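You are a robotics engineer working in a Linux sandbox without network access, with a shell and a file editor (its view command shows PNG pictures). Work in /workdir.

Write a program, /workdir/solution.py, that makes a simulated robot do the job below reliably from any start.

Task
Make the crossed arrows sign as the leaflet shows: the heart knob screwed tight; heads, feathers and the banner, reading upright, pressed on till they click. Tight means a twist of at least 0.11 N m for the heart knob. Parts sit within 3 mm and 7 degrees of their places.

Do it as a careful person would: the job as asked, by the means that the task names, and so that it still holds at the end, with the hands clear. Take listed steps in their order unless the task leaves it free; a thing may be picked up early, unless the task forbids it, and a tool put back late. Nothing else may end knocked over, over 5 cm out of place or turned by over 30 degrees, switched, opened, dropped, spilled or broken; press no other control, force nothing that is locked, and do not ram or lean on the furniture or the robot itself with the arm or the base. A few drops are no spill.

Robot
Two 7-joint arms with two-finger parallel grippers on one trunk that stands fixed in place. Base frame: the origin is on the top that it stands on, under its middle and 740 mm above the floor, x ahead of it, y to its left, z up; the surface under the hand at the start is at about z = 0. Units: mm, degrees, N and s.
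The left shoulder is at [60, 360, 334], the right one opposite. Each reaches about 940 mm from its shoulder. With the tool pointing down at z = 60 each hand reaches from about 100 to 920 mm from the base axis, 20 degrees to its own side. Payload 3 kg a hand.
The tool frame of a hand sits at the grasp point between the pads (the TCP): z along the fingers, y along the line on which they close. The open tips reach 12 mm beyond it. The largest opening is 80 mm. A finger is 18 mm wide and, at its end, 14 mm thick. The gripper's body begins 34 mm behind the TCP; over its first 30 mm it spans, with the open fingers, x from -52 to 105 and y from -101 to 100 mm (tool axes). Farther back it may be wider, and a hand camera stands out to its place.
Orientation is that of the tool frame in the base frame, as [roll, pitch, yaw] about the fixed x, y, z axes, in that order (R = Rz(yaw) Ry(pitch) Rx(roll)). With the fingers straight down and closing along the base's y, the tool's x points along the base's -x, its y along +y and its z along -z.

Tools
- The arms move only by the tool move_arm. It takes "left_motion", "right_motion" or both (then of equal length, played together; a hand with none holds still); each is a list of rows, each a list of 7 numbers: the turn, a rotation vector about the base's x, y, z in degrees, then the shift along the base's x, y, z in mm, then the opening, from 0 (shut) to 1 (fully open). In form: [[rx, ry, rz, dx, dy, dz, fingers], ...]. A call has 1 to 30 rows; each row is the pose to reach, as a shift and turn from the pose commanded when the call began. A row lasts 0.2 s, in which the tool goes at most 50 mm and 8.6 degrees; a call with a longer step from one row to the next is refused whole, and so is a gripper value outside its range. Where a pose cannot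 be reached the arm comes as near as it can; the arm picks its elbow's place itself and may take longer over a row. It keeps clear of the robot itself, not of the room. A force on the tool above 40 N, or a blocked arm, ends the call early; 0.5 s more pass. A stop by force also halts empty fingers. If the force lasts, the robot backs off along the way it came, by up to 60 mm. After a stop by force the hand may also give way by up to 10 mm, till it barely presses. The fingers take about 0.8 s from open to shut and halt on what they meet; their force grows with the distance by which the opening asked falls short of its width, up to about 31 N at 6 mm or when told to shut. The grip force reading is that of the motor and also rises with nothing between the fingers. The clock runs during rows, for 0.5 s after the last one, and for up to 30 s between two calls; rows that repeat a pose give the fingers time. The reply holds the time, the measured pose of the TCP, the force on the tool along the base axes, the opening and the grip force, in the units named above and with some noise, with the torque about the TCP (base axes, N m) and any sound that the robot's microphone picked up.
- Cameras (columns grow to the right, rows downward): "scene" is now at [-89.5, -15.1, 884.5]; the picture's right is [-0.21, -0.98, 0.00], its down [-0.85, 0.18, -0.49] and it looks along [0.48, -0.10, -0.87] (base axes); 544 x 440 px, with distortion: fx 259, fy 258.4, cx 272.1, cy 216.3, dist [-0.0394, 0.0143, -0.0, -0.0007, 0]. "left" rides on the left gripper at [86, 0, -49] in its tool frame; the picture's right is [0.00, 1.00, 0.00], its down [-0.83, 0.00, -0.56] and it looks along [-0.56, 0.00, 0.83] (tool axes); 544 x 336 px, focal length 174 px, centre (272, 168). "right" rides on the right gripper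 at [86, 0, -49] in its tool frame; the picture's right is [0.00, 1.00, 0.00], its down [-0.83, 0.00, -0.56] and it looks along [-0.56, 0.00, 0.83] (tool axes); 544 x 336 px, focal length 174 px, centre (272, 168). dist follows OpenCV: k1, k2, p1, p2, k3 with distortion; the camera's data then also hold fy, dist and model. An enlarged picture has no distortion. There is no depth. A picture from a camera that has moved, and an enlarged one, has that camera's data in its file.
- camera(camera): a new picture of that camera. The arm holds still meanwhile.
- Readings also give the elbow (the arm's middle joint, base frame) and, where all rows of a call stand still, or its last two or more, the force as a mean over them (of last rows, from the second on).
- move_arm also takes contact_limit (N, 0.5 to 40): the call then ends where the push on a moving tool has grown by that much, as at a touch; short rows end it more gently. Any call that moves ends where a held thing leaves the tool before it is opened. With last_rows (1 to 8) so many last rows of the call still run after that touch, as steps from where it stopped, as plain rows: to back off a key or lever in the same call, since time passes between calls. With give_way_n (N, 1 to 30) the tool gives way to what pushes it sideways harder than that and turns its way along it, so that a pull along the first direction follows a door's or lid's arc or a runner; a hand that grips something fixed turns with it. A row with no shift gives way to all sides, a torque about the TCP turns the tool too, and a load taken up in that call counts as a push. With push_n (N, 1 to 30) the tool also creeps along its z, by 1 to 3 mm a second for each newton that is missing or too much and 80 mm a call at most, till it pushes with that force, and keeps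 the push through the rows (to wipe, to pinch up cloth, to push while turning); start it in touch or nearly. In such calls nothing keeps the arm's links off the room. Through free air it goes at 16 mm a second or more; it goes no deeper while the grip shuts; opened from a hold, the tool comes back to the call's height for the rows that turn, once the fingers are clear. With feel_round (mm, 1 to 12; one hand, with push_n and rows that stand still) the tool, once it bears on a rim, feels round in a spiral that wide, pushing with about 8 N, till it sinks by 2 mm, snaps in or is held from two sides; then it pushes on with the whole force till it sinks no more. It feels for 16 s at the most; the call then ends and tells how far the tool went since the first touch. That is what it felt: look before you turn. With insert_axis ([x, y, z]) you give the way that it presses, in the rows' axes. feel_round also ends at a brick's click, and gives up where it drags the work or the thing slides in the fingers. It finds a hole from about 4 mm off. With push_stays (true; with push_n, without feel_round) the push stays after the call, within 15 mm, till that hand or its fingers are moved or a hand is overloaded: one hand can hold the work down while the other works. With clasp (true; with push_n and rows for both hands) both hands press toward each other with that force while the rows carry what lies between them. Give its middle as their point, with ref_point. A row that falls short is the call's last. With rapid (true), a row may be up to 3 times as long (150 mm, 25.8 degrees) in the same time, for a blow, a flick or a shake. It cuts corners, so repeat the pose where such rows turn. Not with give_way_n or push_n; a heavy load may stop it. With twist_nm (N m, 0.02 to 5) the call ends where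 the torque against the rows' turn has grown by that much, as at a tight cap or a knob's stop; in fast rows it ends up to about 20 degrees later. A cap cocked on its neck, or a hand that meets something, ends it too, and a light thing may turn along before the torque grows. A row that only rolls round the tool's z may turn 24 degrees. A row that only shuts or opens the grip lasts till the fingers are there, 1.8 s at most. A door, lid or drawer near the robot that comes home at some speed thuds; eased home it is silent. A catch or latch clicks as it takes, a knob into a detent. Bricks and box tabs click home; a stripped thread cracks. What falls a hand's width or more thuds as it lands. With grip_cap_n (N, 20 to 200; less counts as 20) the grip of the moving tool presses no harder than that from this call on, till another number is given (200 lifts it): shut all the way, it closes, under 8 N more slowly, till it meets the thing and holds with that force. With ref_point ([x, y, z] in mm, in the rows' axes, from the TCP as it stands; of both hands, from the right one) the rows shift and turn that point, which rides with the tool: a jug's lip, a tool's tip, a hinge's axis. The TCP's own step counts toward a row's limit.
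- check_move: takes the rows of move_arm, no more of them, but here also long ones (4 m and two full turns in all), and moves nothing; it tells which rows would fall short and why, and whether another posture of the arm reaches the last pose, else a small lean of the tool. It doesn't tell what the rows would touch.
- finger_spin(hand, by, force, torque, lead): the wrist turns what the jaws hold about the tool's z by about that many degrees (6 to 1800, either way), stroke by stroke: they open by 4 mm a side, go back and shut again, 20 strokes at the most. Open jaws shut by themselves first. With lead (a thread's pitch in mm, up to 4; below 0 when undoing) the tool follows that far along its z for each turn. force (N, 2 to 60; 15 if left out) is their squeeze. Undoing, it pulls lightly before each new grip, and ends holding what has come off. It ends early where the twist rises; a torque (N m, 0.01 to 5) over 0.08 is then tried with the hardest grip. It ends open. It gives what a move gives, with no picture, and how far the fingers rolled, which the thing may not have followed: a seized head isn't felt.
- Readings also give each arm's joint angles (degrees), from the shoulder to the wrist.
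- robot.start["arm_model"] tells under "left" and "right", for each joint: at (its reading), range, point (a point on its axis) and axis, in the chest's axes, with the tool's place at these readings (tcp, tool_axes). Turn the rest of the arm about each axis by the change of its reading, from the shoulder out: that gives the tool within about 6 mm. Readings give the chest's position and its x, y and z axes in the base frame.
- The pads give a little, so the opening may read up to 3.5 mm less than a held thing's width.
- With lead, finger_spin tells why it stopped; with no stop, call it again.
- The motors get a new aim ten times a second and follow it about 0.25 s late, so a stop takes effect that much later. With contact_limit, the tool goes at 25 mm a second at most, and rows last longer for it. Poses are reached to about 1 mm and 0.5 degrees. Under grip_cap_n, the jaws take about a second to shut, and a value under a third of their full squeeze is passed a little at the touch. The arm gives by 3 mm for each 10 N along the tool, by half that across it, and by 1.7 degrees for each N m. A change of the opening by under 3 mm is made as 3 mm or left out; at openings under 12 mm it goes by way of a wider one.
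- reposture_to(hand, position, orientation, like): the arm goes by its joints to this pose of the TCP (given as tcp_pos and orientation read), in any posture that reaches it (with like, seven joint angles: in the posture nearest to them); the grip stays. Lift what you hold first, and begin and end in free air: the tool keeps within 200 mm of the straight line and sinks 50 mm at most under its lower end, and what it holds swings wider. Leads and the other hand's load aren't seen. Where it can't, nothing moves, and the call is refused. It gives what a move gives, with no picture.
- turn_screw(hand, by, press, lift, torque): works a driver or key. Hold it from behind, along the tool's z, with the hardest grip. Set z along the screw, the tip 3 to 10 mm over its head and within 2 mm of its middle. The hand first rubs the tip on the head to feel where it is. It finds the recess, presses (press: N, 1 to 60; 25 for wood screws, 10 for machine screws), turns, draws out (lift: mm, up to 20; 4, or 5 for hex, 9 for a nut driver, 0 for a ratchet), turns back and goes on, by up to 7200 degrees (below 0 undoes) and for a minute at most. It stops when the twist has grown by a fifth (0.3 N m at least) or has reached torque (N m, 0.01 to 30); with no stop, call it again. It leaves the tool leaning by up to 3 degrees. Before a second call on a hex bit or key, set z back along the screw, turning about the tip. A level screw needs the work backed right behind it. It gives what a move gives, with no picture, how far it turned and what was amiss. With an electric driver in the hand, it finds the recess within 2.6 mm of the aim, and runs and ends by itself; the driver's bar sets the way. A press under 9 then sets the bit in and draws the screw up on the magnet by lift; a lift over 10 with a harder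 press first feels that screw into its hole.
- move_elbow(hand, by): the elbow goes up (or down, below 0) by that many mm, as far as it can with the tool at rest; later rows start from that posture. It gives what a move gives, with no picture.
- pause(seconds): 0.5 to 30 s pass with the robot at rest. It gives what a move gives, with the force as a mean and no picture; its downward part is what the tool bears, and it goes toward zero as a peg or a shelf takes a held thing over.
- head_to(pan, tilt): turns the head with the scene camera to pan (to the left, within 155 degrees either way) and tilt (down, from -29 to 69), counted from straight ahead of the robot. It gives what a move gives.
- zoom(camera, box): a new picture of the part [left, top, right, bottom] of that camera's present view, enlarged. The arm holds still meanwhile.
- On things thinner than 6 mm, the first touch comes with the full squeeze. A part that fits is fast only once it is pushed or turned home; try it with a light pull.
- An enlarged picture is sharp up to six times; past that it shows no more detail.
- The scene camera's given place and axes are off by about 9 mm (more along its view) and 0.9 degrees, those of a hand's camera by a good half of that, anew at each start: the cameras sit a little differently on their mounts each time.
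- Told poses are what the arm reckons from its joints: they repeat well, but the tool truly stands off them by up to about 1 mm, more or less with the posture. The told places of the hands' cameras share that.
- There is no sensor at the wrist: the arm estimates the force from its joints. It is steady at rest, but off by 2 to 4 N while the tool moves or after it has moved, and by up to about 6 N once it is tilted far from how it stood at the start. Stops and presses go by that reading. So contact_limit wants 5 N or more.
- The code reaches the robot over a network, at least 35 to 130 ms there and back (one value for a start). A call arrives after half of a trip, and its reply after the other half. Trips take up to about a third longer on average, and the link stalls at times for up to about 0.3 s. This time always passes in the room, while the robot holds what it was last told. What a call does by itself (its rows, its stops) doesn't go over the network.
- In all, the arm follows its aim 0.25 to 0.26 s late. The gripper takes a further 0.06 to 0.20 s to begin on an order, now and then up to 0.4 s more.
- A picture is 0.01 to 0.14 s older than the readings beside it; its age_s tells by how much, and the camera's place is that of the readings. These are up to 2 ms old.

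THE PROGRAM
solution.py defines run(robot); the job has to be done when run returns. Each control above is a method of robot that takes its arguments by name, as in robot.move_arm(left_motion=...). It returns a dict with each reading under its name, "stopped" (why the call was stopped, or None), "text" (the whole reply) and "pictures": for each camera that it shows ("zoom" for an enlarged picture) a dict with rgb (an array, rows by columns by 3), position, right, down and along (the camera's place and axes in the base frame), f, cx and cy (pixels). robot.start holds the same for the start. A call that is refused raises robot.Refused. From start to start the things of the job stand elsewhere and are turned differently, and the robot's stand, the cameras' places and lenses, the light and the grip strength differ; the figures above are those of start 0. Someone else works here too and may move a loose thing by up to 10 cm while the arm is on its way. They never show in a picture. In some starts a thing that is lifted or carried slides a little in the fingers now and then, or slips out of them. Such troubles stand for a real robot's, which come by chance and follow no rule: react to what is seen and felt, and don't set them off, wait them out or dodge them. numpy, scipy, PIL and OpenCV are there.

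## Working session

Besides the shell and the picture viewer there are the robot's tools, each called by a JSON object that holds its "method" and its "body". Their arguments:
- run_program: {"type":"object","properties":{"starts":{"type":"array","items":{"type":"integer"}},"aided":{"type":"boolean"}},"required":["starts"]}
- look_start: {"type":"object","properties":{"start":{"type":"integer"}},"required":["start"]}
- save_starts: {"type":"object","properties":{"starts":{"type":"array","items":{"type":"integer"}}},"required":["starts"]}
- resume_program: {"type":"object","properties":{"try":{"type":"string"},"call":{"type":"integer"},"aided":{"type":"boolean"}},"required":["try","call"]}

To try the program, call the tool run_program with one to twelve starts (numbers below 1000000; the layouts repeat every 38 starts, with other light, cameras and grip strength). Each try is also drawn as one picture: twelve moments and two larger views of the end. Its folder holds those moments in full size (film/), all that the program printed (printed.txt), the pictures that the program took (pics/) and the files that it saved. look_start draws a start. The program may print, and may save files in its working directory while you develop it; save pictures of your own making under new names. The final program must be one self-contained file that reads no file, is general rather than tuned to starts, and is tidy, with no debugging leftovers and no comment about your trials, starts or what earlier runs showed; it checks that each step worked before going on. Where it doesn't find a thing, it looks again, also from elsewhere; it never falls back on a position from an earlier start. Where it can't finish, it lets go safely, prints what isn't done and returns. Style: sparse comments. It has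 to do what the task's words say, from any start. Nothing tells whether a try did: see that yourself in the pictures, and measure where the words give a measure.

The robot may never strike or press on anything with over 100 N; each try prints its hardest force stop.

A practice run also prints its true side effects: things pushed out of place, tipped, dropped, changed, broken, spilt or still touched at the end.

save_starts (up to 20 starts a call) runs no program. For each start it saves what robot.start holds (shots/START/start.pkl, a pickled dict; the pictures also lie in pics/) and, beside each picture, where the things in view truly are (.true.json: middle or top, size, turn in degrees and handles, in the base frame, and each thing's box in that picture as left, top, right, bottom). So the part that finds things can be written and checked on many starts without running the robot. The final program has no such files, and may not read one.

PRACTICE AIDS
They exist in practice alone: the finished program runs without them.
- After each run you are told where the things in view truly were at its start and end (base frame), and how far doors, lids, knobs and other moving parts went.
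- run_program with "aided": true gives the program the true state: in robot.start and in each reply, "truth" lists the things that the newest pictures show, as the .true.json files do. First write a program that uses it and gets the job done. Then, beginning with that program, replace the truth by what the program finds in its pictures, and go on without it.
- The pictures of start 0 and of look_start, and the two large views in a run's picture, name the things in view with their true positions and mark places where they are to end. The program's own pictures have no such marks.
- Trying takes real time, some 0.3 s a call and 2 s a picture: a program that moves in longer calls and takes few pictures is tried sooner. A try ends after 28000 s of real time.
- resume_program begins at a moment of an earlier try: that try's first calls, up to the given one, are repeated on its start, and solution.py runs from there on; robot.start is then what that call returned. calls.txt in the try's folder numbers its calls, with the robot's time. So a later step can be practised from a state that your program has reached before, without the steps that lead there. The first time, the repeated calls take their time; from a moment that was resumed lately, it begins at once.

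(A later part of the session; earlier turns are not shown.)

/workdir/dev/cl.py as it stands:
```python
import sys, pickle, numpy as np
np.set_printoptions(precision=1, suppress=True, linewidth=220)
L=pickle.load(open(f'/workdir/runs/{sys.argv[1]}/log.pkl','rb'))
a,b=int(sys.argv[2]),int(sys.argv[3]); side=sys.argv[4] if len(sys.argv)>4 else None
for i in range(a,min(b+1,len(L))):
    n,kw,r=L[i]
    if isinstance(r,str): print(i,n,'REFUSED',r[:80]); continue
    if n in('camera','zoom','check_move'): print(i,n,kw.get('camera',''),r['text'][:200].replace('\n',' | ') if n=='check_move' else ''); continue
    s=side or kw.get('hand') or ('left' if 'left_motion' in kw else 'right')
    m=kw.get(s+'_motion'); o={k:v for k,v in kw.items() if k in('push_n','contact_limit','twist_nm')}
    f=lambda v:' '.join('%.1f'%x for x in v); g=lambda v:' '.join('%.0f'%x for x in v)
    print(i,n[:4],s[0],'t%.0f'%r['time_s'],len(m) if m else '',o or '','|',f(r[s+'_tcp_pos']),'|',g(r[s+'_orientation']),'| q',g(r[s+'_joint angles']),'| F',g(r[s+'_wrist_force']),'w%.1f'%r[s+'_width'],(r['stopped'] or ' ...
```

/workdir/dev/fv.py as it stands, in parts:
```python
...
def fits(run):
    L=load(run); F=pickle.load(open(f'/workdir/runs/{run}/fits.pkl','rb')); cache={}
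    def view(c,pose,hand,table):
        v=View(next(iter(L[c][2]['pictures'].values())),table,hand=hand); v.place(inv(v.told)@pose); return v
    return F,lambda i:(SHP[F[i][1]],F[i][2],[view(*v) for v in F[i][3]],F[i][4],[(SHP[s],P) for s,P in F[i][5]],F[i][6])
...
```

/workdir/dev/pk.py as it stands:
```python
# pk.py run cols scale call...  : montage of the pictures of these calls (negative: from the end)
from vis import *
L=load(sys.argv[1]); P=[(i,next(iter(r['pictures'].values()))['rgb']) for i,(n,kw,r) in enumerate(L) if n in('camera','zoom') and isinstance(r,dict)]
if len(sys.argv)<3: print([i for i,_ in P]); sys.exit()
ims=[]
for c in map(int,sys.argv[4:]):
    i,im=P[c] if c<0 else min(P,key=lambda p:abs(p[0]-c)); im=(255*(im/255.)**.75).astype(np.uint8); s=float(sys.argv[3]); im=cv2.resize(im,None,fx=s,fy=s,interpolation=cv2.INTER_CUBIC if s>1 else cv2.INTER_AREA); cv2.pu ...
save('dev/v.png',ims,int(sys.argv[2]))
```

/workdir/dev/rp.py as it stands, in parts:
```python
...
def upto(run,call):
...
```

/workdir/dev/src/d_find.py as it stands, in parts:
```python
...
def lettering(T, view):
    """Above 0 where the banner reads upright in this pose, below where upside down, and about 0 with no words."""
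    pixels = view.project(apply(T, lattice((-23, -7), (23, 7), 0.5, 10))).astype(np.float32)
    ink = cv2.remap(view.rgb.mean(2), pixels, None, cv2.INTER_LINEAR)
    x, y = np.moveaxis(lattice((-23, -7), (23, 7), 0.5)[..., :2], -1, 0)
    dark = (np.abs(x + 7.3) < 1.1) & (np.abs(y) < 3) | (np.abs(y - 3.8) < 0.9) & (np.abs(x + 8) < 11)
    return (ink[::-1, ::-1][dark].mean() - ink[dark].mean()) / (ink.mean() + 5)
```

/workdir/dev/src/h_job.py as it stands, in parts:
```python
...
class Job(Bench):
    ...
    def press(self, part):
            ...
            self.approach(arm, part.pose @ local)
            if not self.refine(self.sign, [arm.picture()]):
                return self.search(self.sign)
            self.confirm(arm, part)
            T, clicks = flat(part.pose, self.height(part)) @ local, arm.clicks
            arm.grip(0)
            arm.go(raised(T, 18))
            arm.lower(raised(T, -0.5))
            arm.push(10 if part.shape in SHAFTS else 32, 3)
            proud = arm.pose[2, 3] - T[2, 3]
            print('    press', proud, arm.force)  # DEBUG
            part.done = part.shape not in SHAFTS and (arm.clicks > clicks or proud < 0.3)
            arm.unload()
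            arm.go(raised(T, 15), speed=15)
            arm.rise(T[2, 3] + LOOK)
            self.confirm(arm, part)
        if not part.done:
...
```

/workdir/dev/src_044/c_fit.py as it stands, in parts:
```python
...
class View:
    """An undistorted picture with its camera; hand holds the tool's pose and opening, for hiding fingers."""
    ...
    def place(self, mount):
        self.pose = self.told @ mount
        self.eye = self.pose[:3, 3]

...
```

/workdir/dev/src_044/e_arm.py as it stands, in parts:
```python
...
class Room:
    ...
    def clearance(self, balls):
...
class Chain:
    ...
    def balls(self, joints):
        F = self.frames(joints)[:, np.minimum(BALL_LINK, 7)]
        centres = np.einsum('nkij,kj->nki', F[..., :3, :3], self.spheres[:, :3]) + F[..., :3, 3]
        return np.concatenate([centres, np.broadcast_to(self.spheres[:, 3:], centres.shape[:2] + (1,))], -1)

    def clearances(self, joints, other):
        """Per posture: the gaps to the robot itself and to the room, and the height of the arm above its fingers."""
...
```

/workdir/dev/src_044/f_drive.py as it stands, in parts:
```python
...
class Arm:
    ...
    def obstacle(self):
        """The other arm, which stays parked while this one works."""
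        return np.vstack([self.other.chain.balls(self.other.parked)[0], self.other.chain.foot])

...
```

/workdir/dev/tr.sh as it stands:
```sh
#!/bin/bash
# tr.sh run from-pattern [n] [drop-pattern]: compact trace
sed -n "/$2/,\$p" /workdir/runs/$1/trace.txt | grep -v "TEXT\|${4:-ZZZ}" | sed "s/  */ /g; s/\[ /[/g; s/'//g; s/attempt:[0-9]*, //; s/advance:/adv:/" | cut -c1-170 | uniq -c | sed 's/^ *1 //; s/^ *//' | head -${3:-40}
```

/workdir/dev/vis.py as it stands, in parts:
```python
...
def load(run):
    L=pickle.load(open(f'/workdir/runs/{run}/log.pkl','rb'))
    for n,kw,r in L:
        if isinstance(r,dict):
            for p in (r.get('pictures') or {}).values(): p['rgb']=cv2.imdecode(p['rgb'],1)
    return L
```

```bash
cd /workdir/dev; for s in 11 24; do echo "== $s"; grep -A1 "DROP\|Setback\|STOP\|slid \|^==\|rolled" ../runs/046_start$s/trace.txt | grep "DROP\|Setback\|STOP\|slid \|^==\|rolled\|truth" | grep -v "not held as it should" | sed 's/array//; s/  */ /g; s/; the commanded.*//' | cut -c1-150 | uniq -c | sed 's/^ *1 //; s/^ *//' | head -60; done
```

```text
== 11
== white shaft call 15
== brown shaft call 100
== heart knob call 153
DROP heart knob [-11.2 15. 38. 0. 0. 51.4]
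truth [(([ 352., -431., 45.]), -37.0, 0)]
DROP heart knob [ 53.5 -17.9 38. 0. 0. 42.5]
truth [(([ 334., -490., 37.]), -62.0, 45)]
Setback: the heart knob is out of reach.
Setback: something is in the way beside the heart knob.
== white head call 541
DROP white head [38.8 22.9 32. 0. 0. 53.4]
truth [(([ 340., -514., 23.]), -28.0, 180)]
11 Setback: 32 is not a number from 1 to 30.
== brown head call 791
DROP brown head [-31.9 24.3 32. 0. 0. 127.2]
truth [(([ 353., -376., 23.]), -2.0, 180)]
Setback: the fingers have no room beside the brown head.
2 Setback: the brown head is out of reach.
Setback: the fingers have no room beside the brown head.
Setback: something is in the way beside the brown head.
Setback: the fingers have no room beside the brown head.
4 Setback: the brown head is out of reach.
Setback: the fingers have no room beside the brown head.
== 24
== white shaft call 17
STOP 104 move_arm stopped in row 3 (right hand): the force on the tool passed its limit at 40 N (the readings are from after the stop)
== brown shaft call 113
== heart knob call 151
STOP 176 reposture_to stopped (right hand): the force on the tool passed its limit at 68 N (the readings are from after the stop)
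Setback: the right arm was stopped (stopped (right hand): the force on the tool passed its limit at 68 N (the readings are from after the stop)
DROP heart knob [-32.6 -13.9 38. 0. 0. 32.3]
truth [(([ 351., -430., 32.]), -56.0, 4)]
STOP 249 move_arm stopped in row 3 (right hand): the arm was blocked
Setback: the right hand did not arrive (stopped in row 3 (right hand): the arm was blocked
STOP 257 move_arm stopped in row 3 (right hand): the arm was blocked (forearm on something outside)
Setback: the right hand did not arrive (stopped in row 3 (right hand): the arm was blocked (forearm on something outside)
STOP 265 move_arm stopped in row 3 (right hand): the arm was blocked
Setback: the right hand did not arrive (stopped in row 3 (right hand): the arm was blocked
STOP 273 move_arm stopped in row 3 (right hand): the arm was blocked
Setback: the right hand did not arrive (stopped in row 3 (right hand): the arm was blocked
Setback: the right arm cannot bring the heart knob to its seat.
== white head call 661
DROP white head [116.8 34.7 32. 0. 0. 59.8]
truth [(([ 309., -525., 12.]), 3.0, 42)]
Setback: something is in the way beside the white head.
STOP 737 reposture_to stopped (right hand): the force on the tool passed its limit at 40 N (the readings are from after the stop)
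Setback: the right arm was stopped (stopped (right hand): the force on the tool passed its limit at 40 N (the readings are from after the stop)
2 Setback: something is in the way beside the white head.
STOP 810 move_arm stopped in row 1 (right hand): the force on the tool passed its limit at 69 N (the readings are from after the stop)
STOP 868 reposture_to stopped (right hand): the arm was blocked (forearm on something outside)
Setback: the right arm was stopped (stopped (right hand): the arm was blocked (forearm on something outside)
STOP 871 move_arm stopped in row 1 (right hand): the arm was blocked
Setback: the right hand did not arrive (stopped in row 1 (right hand): the arm was blocked
STOP 1145 move_arm stopped in row 3 (right hand): the force on the tool passed its limit at 40 N (the readings are from after the stop)
Setback: the right hand did not arrive (stopped in row 3 (right hand): the force on the tool passed its limit at 40 N (the readings are from after the
Setback: the white head is nowhere to be seen.
STOP 1268 reposture_to stopped (right hand): the force on the tool passed its limit at 55 N (the readings are from after the stop)
Setback: the right arm was stopped (stopped (right hand): the force on the tool passed its limit at 55 N (the readings are from after the stop)
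4 Setback: the white head is nowhere to be seen.
```

```bash
cd /workdir/dev; for s in 29 5; do echo "== $s"; grep -A1 "DROP\|Setback\|STOP\|slid \|^==\|rolled" ../runs/046_start$s/trace.txt | grep "DROP\|Setback\|STOP\|slid \|^==\|rolled\|truth" | grep -v "not held as it should" | sed 's/array//; s/  */ /g; s/; the commanded.*//' | cut -c1-150 | uniq -c | sed 's/^ *1 //; s/^ *//' | head -60; done
```

```text
== 29
== white shaft call 14
== brown shaft call 76
== heart knob call 144
DROP heart knob [ 0.1 38.6 38. 0. 0. 20.4]
truth [(([338., -62., 37.]), -179.0, 54)]
rolled [ 280.9 -204.2 18.2 179.7 -21.9 -91.2] [ 0.8 -0.4 6.3] 48.8
DROP heart knob [ -3.4 -42.5 38. 0. 0. 13.2]
truth [(([350., 53., 33.]), 174.0, 69)]
STOP 372 move_arm stopped in row 2 (left hand): the force on the tool passed its limit at 61 N (the readings are from after the stop)
rolled [ 406.6 -361.7 22. -179.7 -45.3 18.3] [-0.3 -0.9 -0.6] 42.9
== white head call 771
DROP white head [ 43.1 124.8 32. 0. 0. 68. ]
truth [(([ 281., -124., 17.]), -118.0, 25)]
== brown head call 875
STOP 892 move_arm stopped in row 7 (right hand): the held thing left the tool
Setback: the right hand did not arrive (stopped in row 7 (right hand): the held thing left the tool
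STOP 936 reposture_to stopped (right hand): the held thing left the tool
Setback: the right arm was stopped (stopped (right hand): the held thing left the tool
10 Setback: 32 is not a number from 1 to 30.
== white feather call 1136
DROP white feather [-67.3 -99.8 32.2 -0. 0. 21.5]
truth [(([436., 92., 17.]), 160.0, 23)]
Setback: the white feather is nowhere to be seen.
9 Setback: the white feather is out of reach.
== 5
== white shaft call 14
== brown shaft call 127
== heart knob call 166
DROP heart knob [-4.8 -3.6 38. 0. 0. 22. ]
truth [(([290., -20., 31.]), 178.0, 180)]
Setback: something is in the way beside the heart knob.
rolled [ 351.6 238.7 23.6 -179.8 -42.6 42.4] [-0.9 -1.7 -0.4] 0.0
rolled [ 363. 266.4 21.7 179.9 27. -156. ] [ 0.2 -0.9 1.6] 42.3
slid heart knob [388.8 276.5 0. 0. 0. 23.4] [-0.6 -1.2 -0.9]
rolled [381.9 277.5 22.5 179.8 -44.9 30.5] [ 0.6 -0.9 -0.6] 42.6
DROP heart knob [28.2 63.6 38. 0. 0. 52. ]
truth [(([393., 65., 32.]), 55.0, 4)]
== white head call 641
DROP white head [78.7 38.9 32. 0. 0. 34.1]
truth [(([450., 43., 28.]), 41.0, 23)]
== brown head call 742
DROP brown head [-61. 82.2 32. 0. 0. 133.7]
truth [(([288., 105., 12.]), -172.0, 37)]
Setback: the right hand did not arrive (out of reach).
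STOP 836 move_arm stopped in row 1 (left hand): the force on the tool passed its limit at 58 N (the readings are from after the stop)
9 Setback: the brown head is nowhere to be seen.
```

```bash
cd /workdir/dev; sed -i 's/arm.push(10 if part.shape in SHAFTS else 32, 3)/arm.push(10 if part.shape in SHAFTS else 30, 3)/' src/h_job.py; ./tr.sh 046_start24 "== white shaft" 75 "option\|held\|off \|  fit"
```

```text
== white shaft call 17
saw sign [365. -462. 3.7 -0.5 0. -88.9] 0.96 0.95 
saw sign [366.3 -462. 2.7 0.4 0.3 -88.8] 0.96 0.89 
saw sign [366. -463.4 3.2 0.6 -0.5 -88.9] 0.97 0.94 
mount right [-1.7 -0.9 2.9 0.2 0.5 0.2] 0.43
saw white shaft [342.4 -229.2 0. 0. 0. 65.9] 0.89 0.98 
saw white shaft [342.9 -229.1 0. 0. 0. 65.9] 0.85 0.99 
grip white shaft right 42 15.4 [0.4 0.2 0.1 0. 0.1 0.1] [0.5 0.1 -1.3] [27. 19. 0. 160. -13. 1. -25.]
short 0.8 [-0.4 0.6 2.5] [-0.4 0.2 -0.3 0.1 -0. 0.1] 158.4
push [-0.6 -0.2 6.5] [-0.7 0.2 -0.1 0.1 -0. 0. ]
press 0.0 [-2.4 2.6 12.5]
STOP 104 move_arm stopped in row 3 (right hand): the force on the tool passed its limit at 40 N (the readings are from after the stop); the commanded pose is now the me
== brown shaft call 113
saw brown shaft [209.5 -670.2 0. 0. 0. -161.6] 0.81 0.97 
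grip brown shaft right 7 15.4 [-0. 0.2 0.2 -0.1 0. -0.2] [0.5 0.5 -0.7] [21. 49. -61. 153. 92. 41. -140.]
short 0.45 [-0.1 -0.1 0.4] [-0.2 -0.2 0.1 0.1 -0.2 0.1] 159.3
push [-1.3 0.4 8.8] [-0.3 0. 0.2 -0. -0.1 -0. ]
== heart knob call 151
saw heart knob [562.1 -728.7 0. 0. 0. 168.4] 0.99 0.98 
saw heart knob [563.2 -728.5 0. 0. 0. 168.2] 0.98 0.98 
grip heart knob right 0 42.6 [-0.2 -0.4 0. 0.2 -0.1 -0.2] [0.5 1. -0.4] [-21. 42. -15. 107. 19. 33. 98.]
STOP 176 reposture_to stopped (right hand): the force on the tool passed its limit at 68 N (the readings are from after the stop); the commanded pose is now the measured
Setback: the right arm was stopped (stopped (right hand): the force on the tool passed its limit at 68 N (the readings are from after the stop); the commanded pose is now
at 176 [adv:2067, attach:1783, line_up:2223, carry:1021, swing_level:1053, swing_level:1054, swing_level:1054, swing_level:1055, swing:986]
saw heart knob [399.9 -639.7 0. 0. 0. -159.7] 1.0 0.97 
grip heart knob right 14 42.2 [0. -0.2 0.2 -0. 0.1 -0. ] [-0.1 1. -0.4] [-39. 23. -0. 146. 1. 11. -16.]
DROP heart knob [-32.6 -13.9 38. 0. 0. 32.3]
truth [(array([351., -430., 32.]), -56.0, 4)]
at 212 [adv:2067, attach:1783, line_up:2226, check_grip:1672]
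aslant heart knob [-33.6 -13.8 18. -3.4 2.2 32.6] 1.0 0
grip heart knob right 84 42.2 [-0.1 0.1 -0.1 -0. -0.1 0.2] [-0.7 0.8 -0.5] [76. 36. -68. 162. 86. 33. -151.]
STOP 249 move_arm stopped in row 3 (right hand): the arm was blocked; the commanded pose is now the measured one
Setback: the right hand did not arrive (stopped in row 3 (right hand): the arm was blocked; the commanded pose is now the measured one).
at 249 [adv:2070, lay:1720, go:888]
STOP 257 move_arm stopped in row 3 (right hand): the arm was blocked (forearm on something outside); the commanded pose is now the measured one
Setback: the right hand did not arrive (stopped in row 3 (right hand): the arm was blocked (forearm on something outside); the commanded pose is now the measured one).
at 257 [put_down:2075, lay:1720, go:888]
STOP 265 move_arm stopped in row 3 (right hand): the arm was blocked; the commanded pose is now the measured one
Setback: the right hand did not arrive (stopped in row 3 (right hand): the arm was blocked; the commanded pose is now the measured one).
at 265 [put_down:2075, lay:1720, go:888]
STOP 273 move_arm stopped in row 3 (right hand): the arm was blocked; the commanded pose is now the measured one
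Setback: the right hand did not arrive (stopped in row 3 (right hand): the arm was blocked; the commanded pose is now the measured one).
at 273 [put_down:2075, lay:1720, go:888]
saw heart knob [440. -482.4 0. 0. 0. -54.5] 0.98 0.98 
grip heart knob right 14 42.2 [-0.1 0. -0.2 0.1 -0.1 0.1] [0.9 0.4 0.9] [-18. 20. 0. 153. 1. 7. -99.]
saw sign [245.2 -408.9 0. 0. 0. -69.9] 0.75 0.86 
Setback: the right arm cannot bring the heart knob to its seat.
at 314 [adv:2067, attach:1783, line_up:2227, line_up:1733]
saw heart knob [400.5 -480.4 0. 0. 0. -58.8] 1.0 0.97 
grip heart knob right 14 42.6 [-0.7 -0.3 0.5 0.1 -0.2 0.1] [1.7 0.2 -0.7] [-18. 17. -0. 159. 4. 3. -98.]
saw heart knob [361.4 -559.8 0. 0. 0. -13.3] 0.98 1.0 
grip heart knob right 7 42.6 [-0.1 0.4 0.6 0.1 0.1 0.2] [0.2 0.9 -0.8] [-17. 32. -24. 131. -146. -22. -101.]
short 0.04 [0.6 1.2 -3.5] [0.4 -0.6 0.5 -0.1 0.1 -0.2] 164.3
track [-0.5 -0.3 29.3] along 0.1
turn 3 [-9. -11. -6. 0.] [0.3 0.5 13.1] [6. 10. -33. 163. -148. -11. 13.]
track [-0.2 0.1 -45.2] along -0.0
knob [-1.7 0.4 3.1 0. 0. -1.2] 0.99
turn 2 [-2. -8. -8.] [2.7 3.9 12.8] [1. 9. -30. 164. -148. -9. 11.]
track [-2.1 0.1 -134.5] along 0.4
knob [-1. 0.8 2.6 -0. 0. 0.6] 0.98
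turn 2 [-4. -6. -11.] [0. -2.3 15.2] [-2. 9. -22. 163. -158. -9. 24.]
track [-0.5 0.4 134.9] along -0.1
knob [1. 0.6 2.1 -0. 0. 0.2] 0.98
turn 2 [1. 1. -6.] [-1. 3.7 19.7] [7. 10. -33. 163. -146. -10. 11.]
track [0.4 -0.2 44.7] along -0.1
knob [0.2 0.9 2.1 -0. -0. 0.8] 0.99
turn 3 [3. -3. -5. -12.] [-0.9 2.4 15.7] [3. 10. -28. 162. -151. -10. 17.]
track [-0.1 -0. -45.3] along -0.2
knob [-0.7 0.8 1.8 0. 0. -0.4] 0.98
turn 2 [2. -12. -8.] [3.1 2.2 13.2] [-2. 9. -23. 163. -155. -9. 20.]
track [-1.3 0.2 -134.9] along 0.2
knob [-0.2 0.6 1.5 -0. 0. 0.7] 0.98
turn 2 [-8. 4. -13.] [0.3 -1.4 24.2] [0. 9. -28. 164. -150. -9. 14.]
track [-0.2 0.5 135.2] along 0.3
knob [1. 0.6 1.4 -0. -0. -1.3] 1.0
```

View /workdir/runs/046_start24/film.png

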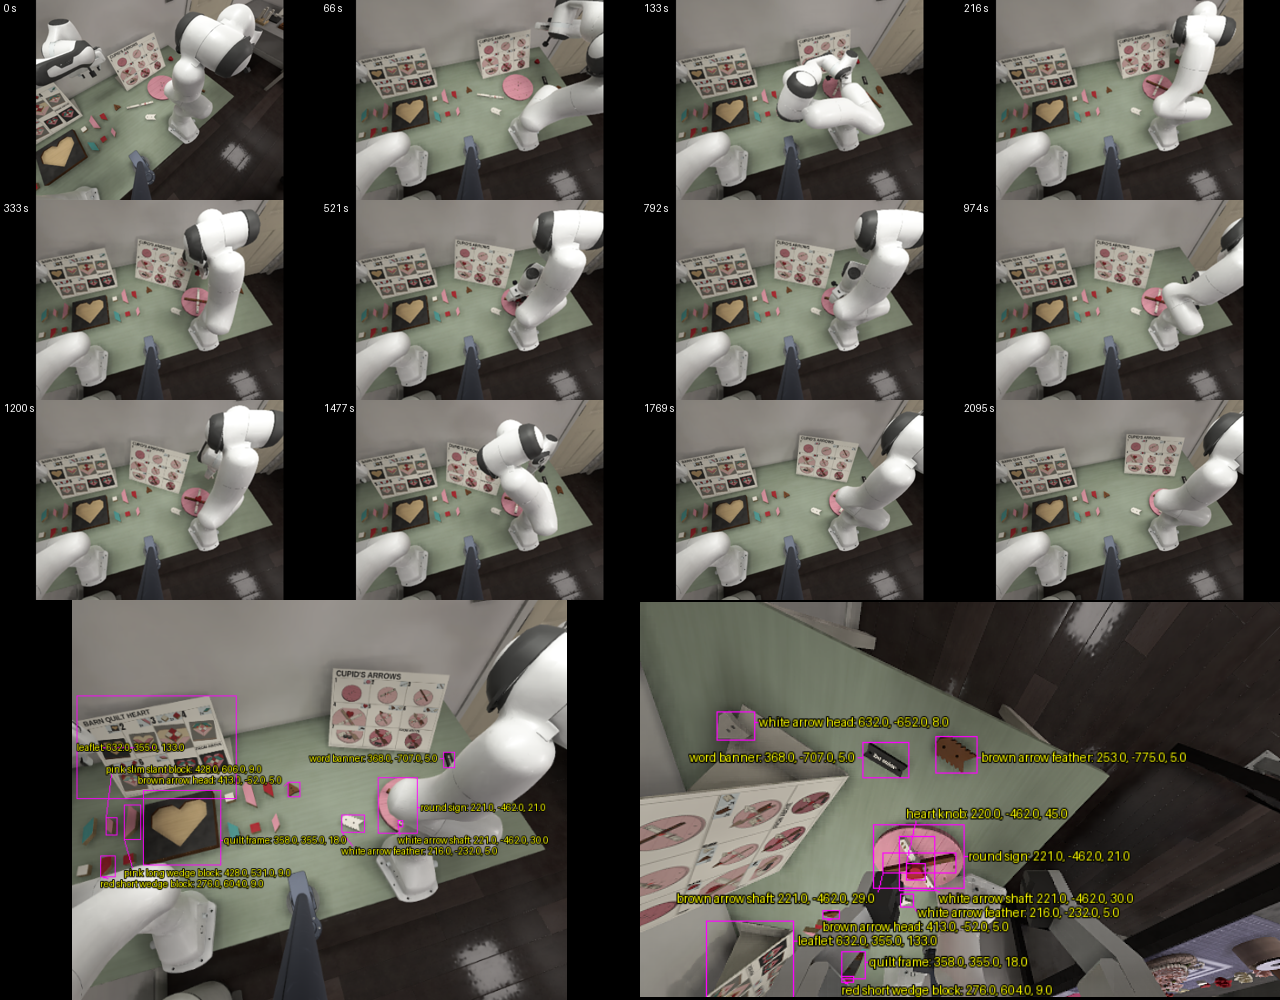

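```bash
cd /workdir/dev; python3 cl.py 046_start24 168 178 | cut -c1-200; python3 cl.py 046_start24 99 105 | cut -c1-200; cat > t92.py <<'P'
import sys; from rp import *
np.set_printoptions(precision=0,suppress=True,linewidth=200)
run=sys.argv[1]
for call in map(int,sys.argv[2:]):
    job,g,L,fr=upto(run,call); R=job.room
    print(call,'wall',round(R.wall),'foot',R.foot[50:250:6])
print('y             ',R.GRID[0,50:250:6,1])
last={}
for i,(n,kw,r) in enumerate(L):
    if isinstance(r,dict):
        for t in r.get('truth',[]):
            if t['name']=='leaflet' and t['centre'][1]<100:
                c=(tuple(np.round(np.array(t['centre'])/4)*4),t.get('yaw'))
                if c!=last.get(0): print(i,n,np.array(c[0]),c[1],t.get('size'),t.get('tilt')); last[0]=c
P
python3 t92.py 046_start24 17 150 160 176 | head -20
```

```text
168 move r t227 2  | 565.1 -732.4 26.0 | -180 0 33 | q -21 42 -15 107 19 33 98 | F 0 1 -0 w42.6  
169 check_move  every row is in reach
170 move r t230 7  | 565.7 -732.8 92.1 | -180 0 33 | q -19 35 -18 109 16 39 100 | F 0 1 -1 w42.6  
171 repo r t231   | 540.0 -705.8 92.2 | -180 -0 40 | q -8 32 -28 117 25 37 88 | F -0 -1 -1 w42.6  
172 repo r t232   | 514.2 -678.7 91.9 | -180 -0 45 | q 3 30 -37 124 32 35 78 | F -0 0 -0 w42.6  
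173 repo r t234   | 404.4 -578.1 92.3 | -180 0 68 | q 40 20 -64 152 44 26 49 | F 3 0 -1 w42.6  
174 repo r t235   | 393.9 -568.0 90.9 | -176 1 66 | q 49 26 -71 152 49 33 49 | F 20 -4 -14 w42.6  
175 repo r t236   | 388.0 -565.3 90.9 | -175 1 65 | q 52 30 -74 151 51 37 48 | F 25 -14 -5 w42.6  
176 repo r t237   | 387.4 -566.0 92.3 | -173 3 64 | q 54 35 -75 150 52 41 49 | F 10 -6 -5 w42.6 stopped (right hand): the force on the tool passed 
177 repo r t239   | 390.6 -571.5 92.3 | -173 3 64 | q 48 27 -71 150 42 36 56 | F 1 1 -2 w42.6  
178 repo r t240   | 393.1 -577.0 92.4 | -173 3 64 | q 41 21 -66 151 33 32 62 | F 0 1 -1 w42.6  
99 repo r t141   | 347.8 -444.5 44.6 | 180 -0 76 | q 81 48 -72 163 92 45 29 | F 0 0 -2 w0.0  
100 repo r t142   | 347.9 -444.7 44.0 | 180 -0 76 | q 81 48 -71 163 92 45 29 | F -1 1 1 w0.0  
101 check_move  every row is in reach
102 move r t146 15 {'push_n': 10} | 347.9 -444.7 44.0 | 180 -0 76 | q 81 48 -71 162 92 44 29 | F -2 3 12 w0.0  
103 check_move  every row is in reach
104 move r t147 3  | 347.8 -444.4 44.1 | 180 -0 76 | q 81 47 -71 163 92 44 29 | F -0 0 -1 w0.0 stopped in row 3 (right hand): the force on the to 
105 check_move  every row is in reach
17 wall 712 foot [722. 722. 694. 646. 602. 558. 514. 514. 514. 510. 510. 510. 506. 506. 506. 506. 502. 502. 502. 502. 502. 498. 498. 498. 498. 722. 722. 722. 722. 722. 722. 722. 722. 722.]
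150 wall 712 foot [722. 722. 694. 686. 686. 686. 614. 534. 534. 534. 534. 534. 530. 530. 530. 530. 530. 526. 526. 526. 522. 522. 522. 522. 522. 722. 722. 722. 722. 722. 722. 722. 722. 722.]
160 wall 712 foot [746. 746. 742. 742. 742. 742. 742. 534. 534. 534. 534. 534. 530. 530. 530. 530. 530. 526. 526. 526. 522. 522. 522. 522. 522. 722. 722. 722. 722. 722. 722. 722. 722. 722.]
176 wall 712 foot [746. 746. 742. 742. 742. 742. 742. 534. 534. 534. 534. 534. 530. 530. 530. 530. 530. 526. 526. 526. 522. 522. 522. 522. 522. 722. 722. 722. 722. 722. 722. 722. 722. 722.]
y              [-800. -776. -752. -728. -704. -680. -656. -632. -608. -584. -560. -536. -512. -488. -464. -440. -416. -392. -368. -344. -320. -296. -272. -248. -224. -200. -176. -152. -128. -104.  -80.  -56.  -32.
   -8.]
18 reposture_to [ 620. -428.  132.] -88.0 [420.0, 193.0, 265.0] 0
171 reposture_to [ 612. -420.  132.] -89.0 [420.0, 193.0, 265.0] 0
172 reposture_to [ 592. -388.  132.] -94.0 [420.0, 193.0, 265.0] 0
173 reposture_to [ 524. -296.  140.] -115.0 [420.0, 193.0, 265.0] 5
174 reposture_to [ 532. -296.  140.] -118.0 [420.0, 193.0, 265.0] 4
175 reposture_to [ 548. -304.  140.] -123.0 [420.0, 193.0, 265.0] 3
176 reposture_to [ 552. -300.  144.] -123.0 [420.0, 193.0, 265.0] 1
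177 reposture_to [ 556. -300.  136.] -123.0 [420.0, 193.0, 265.0] 1
178 reposture_to [ 556. -300.  132.] -123.0 [420.0, 193.0, 265.0] 0
208 reposture_to [ 556. -288.  132.] -122.0 [420.0, 193.0, 265.0] 0
209 reposture_to [ 556. -244.  132.] -123.0 [420.0, 193.0, 265.0] 0
223 reposture_to [ 544. -224.  132.] -127.0 [420.0, 193.0, 265.0] 0
249 move_arm [ 548. -228.  132.] -125.0 [420.0, 193.0, 265.0] 0
257 move_arm [ 548. -232.  132.] -125.0 [420.0, 193.0, 265.0] 0
```

```bash
cd /workdir/dev; cat > t93.py <<'P'
import sys; from rp import *
np.set_printoptions(precision=0,suppress=True,linewidth=200)
job,g,L,fr=upto('046_start24',171); R=job.room; arm=job.arms[0]
print(R.GRID[0,84:100,1]); print(R.foot[84:100])
for c in (170,171,172,173):
    q=np.array(L[c][2]['right_joint angles']); B=arm.chain.balls(q)[0]
    cl=np.array([R.clearance(b[None,None])[0] for b in B]); k=np.argsort(cl)[:3]
    print(c,arm.chain.clearances(q[None],arm.obstacle()),[(int(g['BALL_LINK'][i]),B[i],round(cl[i])) for i in k])
print([ (k,type(v)) for k,v in fr['carry'].items()]); print(np.array(fr['carry']['run']))
print([t for t in L[170][2]['truth'] if t['name']=='leaflet'])
P
python3 t93.py; python3 pk.py 046_start24 2 1 153 156 158 160
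```

```text
[-664. -660. -656. -652. -648. -644. -640. -636. -632. -628. -624. -620. -616. -612. -608. -604.]
[742. 742. 742. 746. 742. 742. 534. 534. 534. 534. 534. 534. 534. 534. 534. 534.]
170 (array([37.9]), array([31.]), array([96.5])) [(7, array([ 641.9, -682.6,  164.3,   24. ]), 31), (7, array([ 522.4, -666.8,  142.6,   27. ]), 55), (4, array([ 562.8, -616.5,  303.8,   47. ]), 64)]
171 (array([42.9]), array([-12.3]), array([96.1])) [(7, array([ 610. , -648.2,  164. ,   24. ]), -12), (7, array([ 582.4, -671.3,  177. ,   18. ]), 33), (8, array([ 516.8, -678.2,   91.2,   12. ]), 67)]
172 (array([48.3]), array([9.5]), array([96.3])) [(7, array([ 579.5, -614.5,  164.4,   24. ]), 10), (9, array([ 522.2, -674.6,   73.2,   26.9]), 29), (9, array([ 511.2, -674.5,   73.2,   26.9]), 37)]
173 (array([66.7]), array([87.2]), array([96.3])) [(7, array([ 479.9, -606.4,  144.6,   26. ]), 87), (7, array([ 481.2, -606.7,  188.6,   24. ]), 108), (8, array([ 437.9, -591.8,   91. ,   12. ]), 114)]
[('self', <class 'Arm'>), ('last', <class 'tuple'>), ('mm', <class 'numpy.float64'>), ('degrees', <class 'numpy.float64'>), ('_', <class 'int'>), ('count', <class 'int'>), ('run', <class 'list'>)]
[[ -16.4   31.5  -19.5  115.1   17.2   36.4  113.6]
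 [ -57.7   28.5   22.   120.9  -18.5   34.  -207.7]
 [ -60.8   25.8   25.   126.4  -20.2   31.7 -191.5]
 [ -52.7   21.2   17.4  132.2  -12.9   28.2 -181.7]
 [ -43.3   17.4    9.1  137.6   -5.9   25.4 -171.8]
 [ -33.7   14.3    0.9  142.5    0.    23.2 -161.2]
 [ -32.6   14.3    0.5  142.5    0.3   23.1 -146.7]
 [ -32.4   14.3    0.8  142.6    0.    23.  -131.7]
 [ -31.7   14.3    0.7  142.6    0.    22.9 -116.9]
 [ -30.9   14.3    0.6  142.6   -0.    22.9 -102.1]
 [ -30.1   14.3    0.4  142.7   -0.    22.8  -87.3]
 [ -29.2   11.5    0.2  147.4   -0.    20.9  -72.5]
 [ -28.3    8.6   -0.2  152.2   -0.    19.   -57.7]
 [ -27.     5.7   -0.8  156.9   -0.    17.3  -42.9]
 [ -24.3    2.7   -2.8  161.5   -0.    15.6  -28. ]
 [ -16.1   -0.4  -10.7  166.1   -1.    14.2  -12.5]
 [ -22.6   -3.6   -3.7  170.5   -1.    13.     2.1]]
[{'name': 'leaflet', 'centre': [619.0, -428.0, 133.0], 'size': [420.0, 193.0, 265.0], 'yaw': -88.0, 'tilt': 0, 'foot_top_z': [0.0, 265.0]}, {'name': 'leaflet', 'centre': [632.0, 355.0, 133.0], 'size': [420.0, 193.0, 265.0], 'yaw': -90.0, 'tilt': 0, 'foot_top_z': [0.0, 265.0]}]
```

View /workdir/dev/v.png

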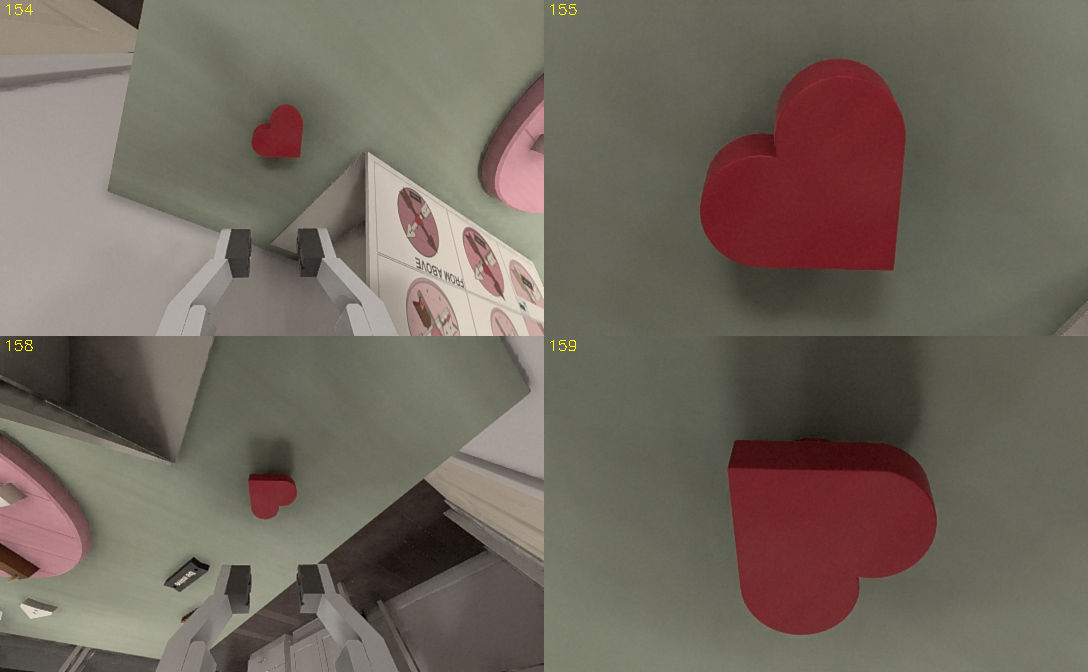

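```bash
cd /workdir/dev; ./tr.sh 046_start11 "DROP white head" 42 "option\|held\|off "; echo; ./tr.sh 046_start29 "== brown head" 45 "option\|off "; python3 - <<'P'
from vis import *
for run,name in (('046_start11','white arrow head'),('046_start29','brown arrow head')):
    L=load(run); last=None
    for i,(n,kw,r) in enumerate(L):
        if isinstance(r,dict):
            for t in r.get('truth',[]):
                if t['name']==name:
                    c=(round(t['centre'][2]),round(t.get('tilt')/10)*10)
                    if c!=last: print(i,c,end='; '); last=c
    print()
P
```

```text
DROP white head [38.8 22.9 32. 0. 0. 53.4]
truth [(array([340., -514., 23.]), -28.0, 180)]
at 563 [adv:2067, attach:1783, line_up:2226, check_grip:1672]
saw white head [534.2 -343.6 0. 0. 0. -111.2] 0.41 0.1 
saw white head [526.7 -412.6 0. 0. 0. -84.2] 0.4 0.32 
fit sign [-1.1 0.4 0.2 -0. -0.1 0. ] 0.92
aslant white head [70.4 -2.5 17.6 -0.1 -0.6 60. ] 1.0 0
fit sign [0.2 0.4 -0. -0.1 -0.1 -0. ] 0.92
aslant white head [69.7 -2.4 17.7 0.1 -0.4 60. ] 1.0 0
fit white head [0.1 0.1 0.1 -0. -0. -0. ] 0.99
grip white head right 70 44.4 [0.2 -0.1 0.4 0. 0. -0.2] [-0.1 -0.9 0.8] [64. 47. -67. 161. 94. 42. -35.]
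saw white head [319.8 -639.7 0. 0. 0. -28.5] 0.96 1.0 
fit white head [-0. 0.3 0.1 0. -0.1 -0. ] 1.0
grip white head right 0 43.5 [-0.1 0.1 -0.4 0. 0. -0.2] [0.8 -1.4 -0.7] [-47. 20. -0. 159. 2. 1. -22.]
fit sign [-0.2 0.1 -0.1 0. -0.1 -0. ] 0.97
fit sign [-0.2 0. 0.1 -0. -0.1 0.1] 0.9
fit white shaft [-0.1 0.1 0.4 -0. -0. -0. ] 0.95
fit sign [-0.4 0. 0. -0. -0.1 -0. ] 0.77
fit white shaft [-0.3 -0.1 0.1 0. 0. 0. ] 0.86
short -0.14 [-1.8 0. 0.9] [-0.4 -0.5 0.6 -0. 0.1 0. ] 161.3
push [-7.5 -0.3 31.9] [-1.1 -0.4 4.4 -0. -0.4 0. ]
fit sign [-0. -0.9 0.3 0. -0.1 0. ] 0.95
fit white head [-0.1 0.4 -0.5 -0.1 -0.4 0.3] 0.99
fit sign [0.1 -0. 0.1 0. -0.1 -0. ] 0.96
fit sign [-0. -0. 0.1 0. -0.1 0. ] 0.97
fit white head [-0.1 0.1 -0.3 -0. -0.2 0. ] 1.0
REFUSED 657 move_arm 0 0 32 is not a number from 1 to 30
Setback: 32 is not a number from 1 to 30.
at 657 [adv:2033, press:1832, push:932, call:754, f:2170, call:67, _answer:53]
fit sign [0.2 -0.2 0.2 0. -0.1 -0. ] 0.94
fit sign [-0.1 0. 0.3 0.1 -0.2 0. ] 0.96
fit white head [-0.1 0. 0.4 0.1 -0. -0.2] 0.96
REFUSED 670 move_arm 0 0 32 is not a number from 1 to 30
Setback: 32 is not a number from 1 to 30.
at 670 [adv:2033, press:1832, push:932, call:754, f:2170, call:67, _answer:53]
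fit sign [1.3 -0.1 0.1 0. -0. -0.2] 0.95
fit sign [-0. -0. 0.2 0. -0. 0. ] 0.93
fit white head [-0.8 0.8 -0.5 0.3 0.5 0.4] 1.0
REFUSED 683 move_arm 0 0 32 is not a number from 1 to 30
Setback: 32 is not a number from 1 to 30.
at 683 [adv:2033, press:1832, push:932, call:754, f:2170, call:67, _answer:53]
fit sign [-0.8 -0.1 0.1 0.1 -0.1 0.2] 0.94

== brown head call 875
saw brown head [292.3 281.5 0. 0. 0. 25.1] 0.95 0.94 
fit brown head [1.1 0.1 -1.1 -0. 0. 0. ] 0.99
grip brown head right 0 43.7 [0.4 0.2 -0.6 0. 0. -0. ] [-1.2 1.1 0.4] [28. 67. 53. 92. -64. 55. 79.]
STOP 892 move_arm stopped in row 7 (right hand): the held thing left the tool; the commanded pose is now the measured one
Setback: the right hand did not arrive (stopped in row 7 (right hand): the held thing left the tool; the commanded pose is now the measured one).
at 892 [adv:2064, lift:1654, go:888]
saw brown head [287.3 270.8 0. 0. 0. 32.4] 0.93 1.0 
saw brown head [288.3 270.8 0. 0. 0. 32.4] 0.84 1.0 
fit brown head [-0.6 0. -0.8 0. -0.1 0. ] 1.0
grip brown head right 7 43.7 [0. 0.5 -0.3 -0.1 -0.1 -0. ] [-1.8 0.2 2.8] [31. 60. 46. 96. -56. 49. -110.]
STOP 936 reposture_to stopped (right hand): the held thing left the tool; the commanded pose is now the measured one
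Setback: the right arm was stopped (stopped (right hand): the held thing left the tool; the commanded pose is now the measured one).
at 936 [adv:2067, attach:1783, line_up:2223, carry:1021, swing_level:1055, swing:986]
saw brown head [422.9 143.6 0. 0. 0. -37. ] 0.97 1.0 
saw brown head [423.5 143.7 0. 0. 0. -37.1] 0.96 1.0 
fit brown head [0.5 -0.4 -0.6 0. 0. -0. ] 1.0
grip brown head right 0 43.7 [-0.3 0. -0.1 0.2 0.1 0.2] [-2.1 -0.3 -0.2] [56. 42. -0. 108. 0. 30. 93.]
fit sign [0.4 -0.6 -0.4 -0.1 -0.1 0.5] 0.96
held [-1.3 2.7 -2.2 -0. 3.2 1.5] 0.59
fit sign [0.1 0. -0.3 -0.1 -0.1 -0.1] 0.94
fit brown shaft [-0.1 0.7 -0.2 -0. 0.1 -0.1] 0.86
held [0.3 0.1 -3.8 -0.1 4.6 0.6] 0.99
fit sign [0.3 0.2 -0.1 -0.1 -0.1 0. ] 0.84
fit brown shaft [0.2 0.2 -0.1 0. 0. -0.1] 0.78
held [0.3 0.1 -3.8 -0.1 4.6 0.5] 1.0
fit sign [-0.1 0.1 -0.4 -0.1 -0.1 0. ] 0.97
fit brown shaft [-0. -0. -0.2 -0. 0. 0. ] 0.7
short 8.24 [-2.8 0.1 0.3] [0.3 -0.3 -7.8 -0.2 0.1 0.2] 147.0
short -0.36 [-1.1 -0.4 1.1] [-0.4 1.2 0.9 -0.2 0.1 0.2] 146.4
push [-7.6 -5.8 29.8] [-0.4 1.7 1.6 -0.2 0.1 0.2]
fit sign [-0.3 -1.3 -0.5 0. -0.1 0.4] 0.93
fit brown head [0.5 -0. -1.3 0.1 -0.2 -0.6] 0.98
fit sign [-1.1 0.4 -0. 0. 0.1 -0.3] 0.92
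fit sign [0. -0.1 -0. 0. 0.1 -0. ] 0.94
fit brown head [-0.6 -1.1 0.1 0. -0.3 0.2] 1.0
REFUSED 1011 move_arm 0 0 32 is not a number from 1 to 30
Setback: 32 is not a number from 1 to 30.
at 1011 [adv:2033, press:1832, push:932, call:754, f:2170, call:67, _answer:53]
fit sign [0.5 -0. -0.4 0. 0.1 -0. ] 0.95
fit sign [-0.2 0.1 -0.4 0. 0.1 -0. ] 0.94
fit brown head [0.4 0.7 0.2 -0.2 0. -0.2] 0.98
REFUSED 1026 move_arm 0 0 32 is not a number from 1 to 30
Setback: 32 is not a number from 1 to 30.
at 1026 [adv:2033, press:1832, push:932, call:754, f:2170, call:67, _answer:53]
0 (5, 0); 557 (72, 0); 561 (23, 180); 595 (72, 180); 596 (71, 180); 597 (72, 180); 598 (71, 180); 600 (36, 180); 602 (20, 180); 603 (6, 180); 621 (5, 180); 623 (71, 180); 629 (52, 180); 633 (53, 180); 635 (37, 180); 
0 (5, 0); 930 (71, 0); 932 (70, 0); 933 (71, 0); 934 (70, 0); 936 (5, 180); 960 (71, 180); 961 (69, 180); 967 (51, 180); 971 (54, 180); 975 (53, 180); 977 (46, 180); 981 (52, 180); 984 (51, 180); 985 (37, 180); 
```

```bash
cd /workdir/dev; grep -l "32 is not" ../runs/*/trace.txt ../runs/*/printed.txt; python3 pk.py 046_start29 3 1 884 887 930 944 956 950; cp v.png v1.png; python3 - <<'P'
from vis import *
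L=load('046_start11'); print([i for i,(n,kw,r) in enumerate(L) if n=='zoom' and 541<i<630])
L=load('046_start29'); print([i for i,(n,kw,r) in enumerate(L) if n=='zoom' and 875<i<970])
P
```

```text
../runs/046_start11/trace.txt
../runs/046_start29/trace.txt
[546, 550, 577, 578, 579, 582, 589, 612, 616, 627]
[881, 885, 915, 919, 923, 946, 949, 953, 965, 969]
```

View /workdir/dev/v1.png

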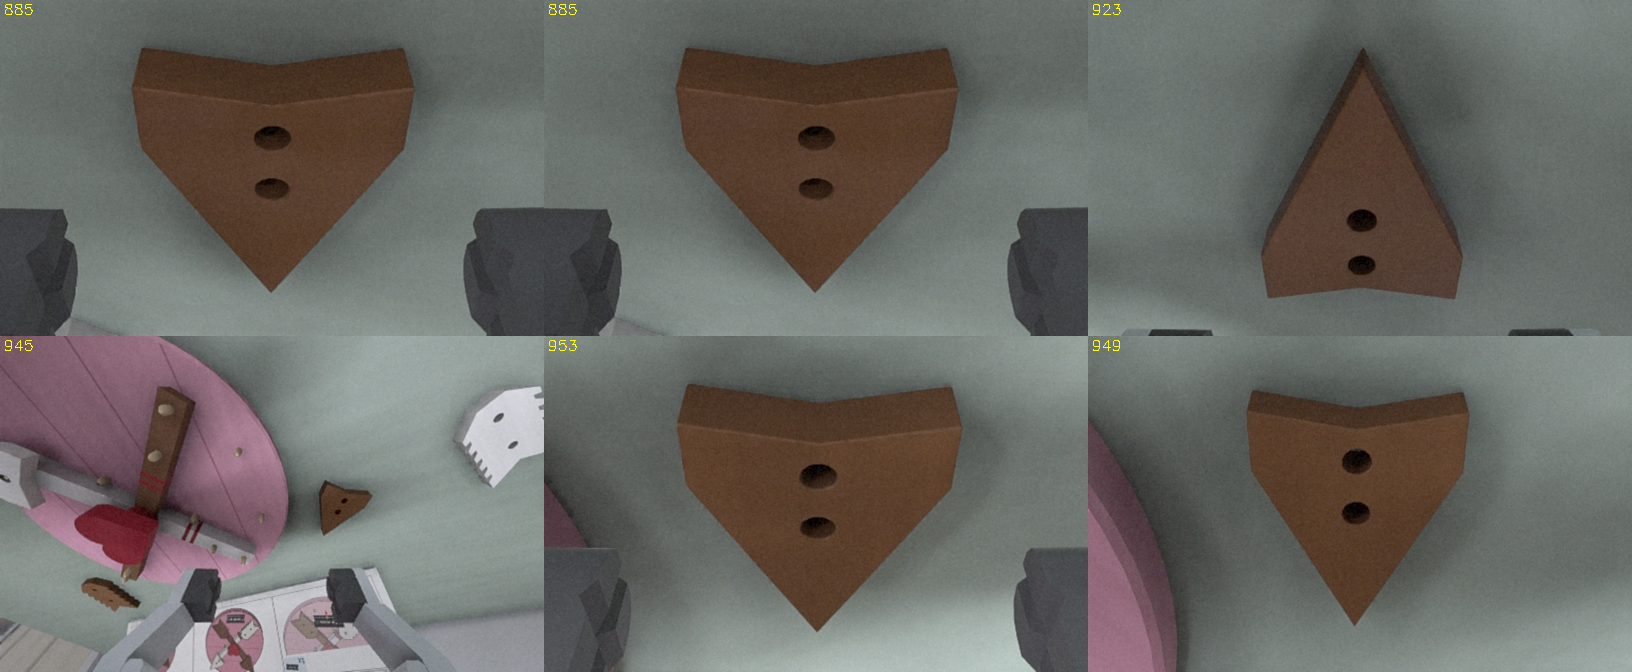

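```bash
cd /workdir/dev; cat t19.py; for f in ../runs/03[3-9]_*/trace.txt ../runs/04[0-3]*/trace.txt; do awk -v f=$f '/^==/{p=$2" "$3} / press /{ if (p !~ /shaft/) print f,p,$0}' $f; done | cut -c1-150 | head -20; python3 - <<'P'
from vis import *
import glob
vals=[]
for fn in sorted(glob.glob('runs/03[7-9]*/fits.pkl')+glob.glob('runs/04[0-2]*/fits.pkl')):
    run=fn.split('/')[1]; Fs=[f for f in pickle.load(open(fn,'rb')) if f[1]==5 and f[-1]>0.6 and abs(f[-2][2,3])<3 and f[6]==4.0]
    if not Fs: continue
    L=pickle.load(open(f'runs/{run}/log.pkl','rb'))
    for f in Fs[:2]:
        c,pose,hand,table=f[3][0]; p=dict(next(iter(L[c][2]['pictures'].values()))); p['rgb']=cv2.imdecode(p['rgb'],1)
        v=View(p,table); v.place(inv(v.told)@pose); vals.append(round(float(lettering(f[-2],v)),2))
print(sorted(vals))
P
```

```text
from t5 import *
class R: pass
def setup(s):
    r=R(); r.start=pickle.load(open(f'/workdir/shots/{s}/start.pkl','rb')); T=layout(s); b=Job(r); room=b.room
    room.wall=(740. if max(t['centre'][0] for t in T.values())>700 or 'light switch rocker' not in T else 690.)-20; room.foot[:]=room.wall
    G=room.GRID; room.table[:]=(G[...,0]>0)&(G[...,0]<room.wall)&(G[...,1]>min(-480,min(t['centre'][1] for n,t in T.items() if n in names)-60))&(G[...,1]<330)
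    for n,t in T.items():
        if 'leaflet' in n and 'size' in t:
            m=np.abs(G[0,:,1]-t['centre'][1])<t['size'][0]/2+15; room.foot[m]=t['centre'][0]-t['size'][1]/2-10
    room.table&=G[...,0]<room.foot
    for n,th in zip(names,[b.sign,*b.parts]):
        if n in T:
            th.pose=frame(*T[n]['centre'][:2],0,T[n]['yaw']); th.seen_closely=True
            P=lattice(th.shape.low,th.shape.high,2).reshape(-1,3); P=P[th.shape.height_at(P)>0]
            room.table[room.cells(*apply(th.pose,P).T[:2])]=False
    for a in b.arms:
        a.calibrated=True; a.handicap=0; a.pose=a.aim=a.home; q=a.chain.solve(a.home); a.joints=a.parked=q[a.chain.strain(q,np.array([[0,0,5000,1.]]*8)).argmin()]
    return b,T
def mount(b,p):
    if p.pose is not None:
        P=lattice(p.shape.low,p.shape.high,2).reshape(-1,3); b.room.table[b.room.cells(*apply(p.pose,P).T[:2])]=True
    p.pose=p.goal(); p.placed=True
if __name__=='__main__':
  for s in map(int,sys.argv[1:]):
    b,T=setup(s); out=[]; t0=time.time()
    for p in b.parts:
        seats=b.seat_costs(p,p.goal()); m=min(seats.values())
        if m==np.inf: out.append('SHIFT')
        elif p.pose is None: out.append('?')
        else:
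            w=b.plan(p,seats)
            out.append('DRAG(%d,%d)'%tuple(p.pose[:2,3]) if w is None else w[0].side[0]+('relay%d'%p.grips[w[1]].tilt if w[3] is not None else '')+('!%d'%m if m>4 else ''))
        mount(b,p)
    print(s,'sign',xyz(b.sign.pose)[[0,1,5]].astype(int),' '.join(out),'%.0fs'%(time.time()-t0),flush=True)
[0.78, 0.8, 0.81, 0.87, 0.87, 0.91, 0.91, 0.92, 0.96, 0.97, 1.02, 1.03, 1.04, 1.09]
```

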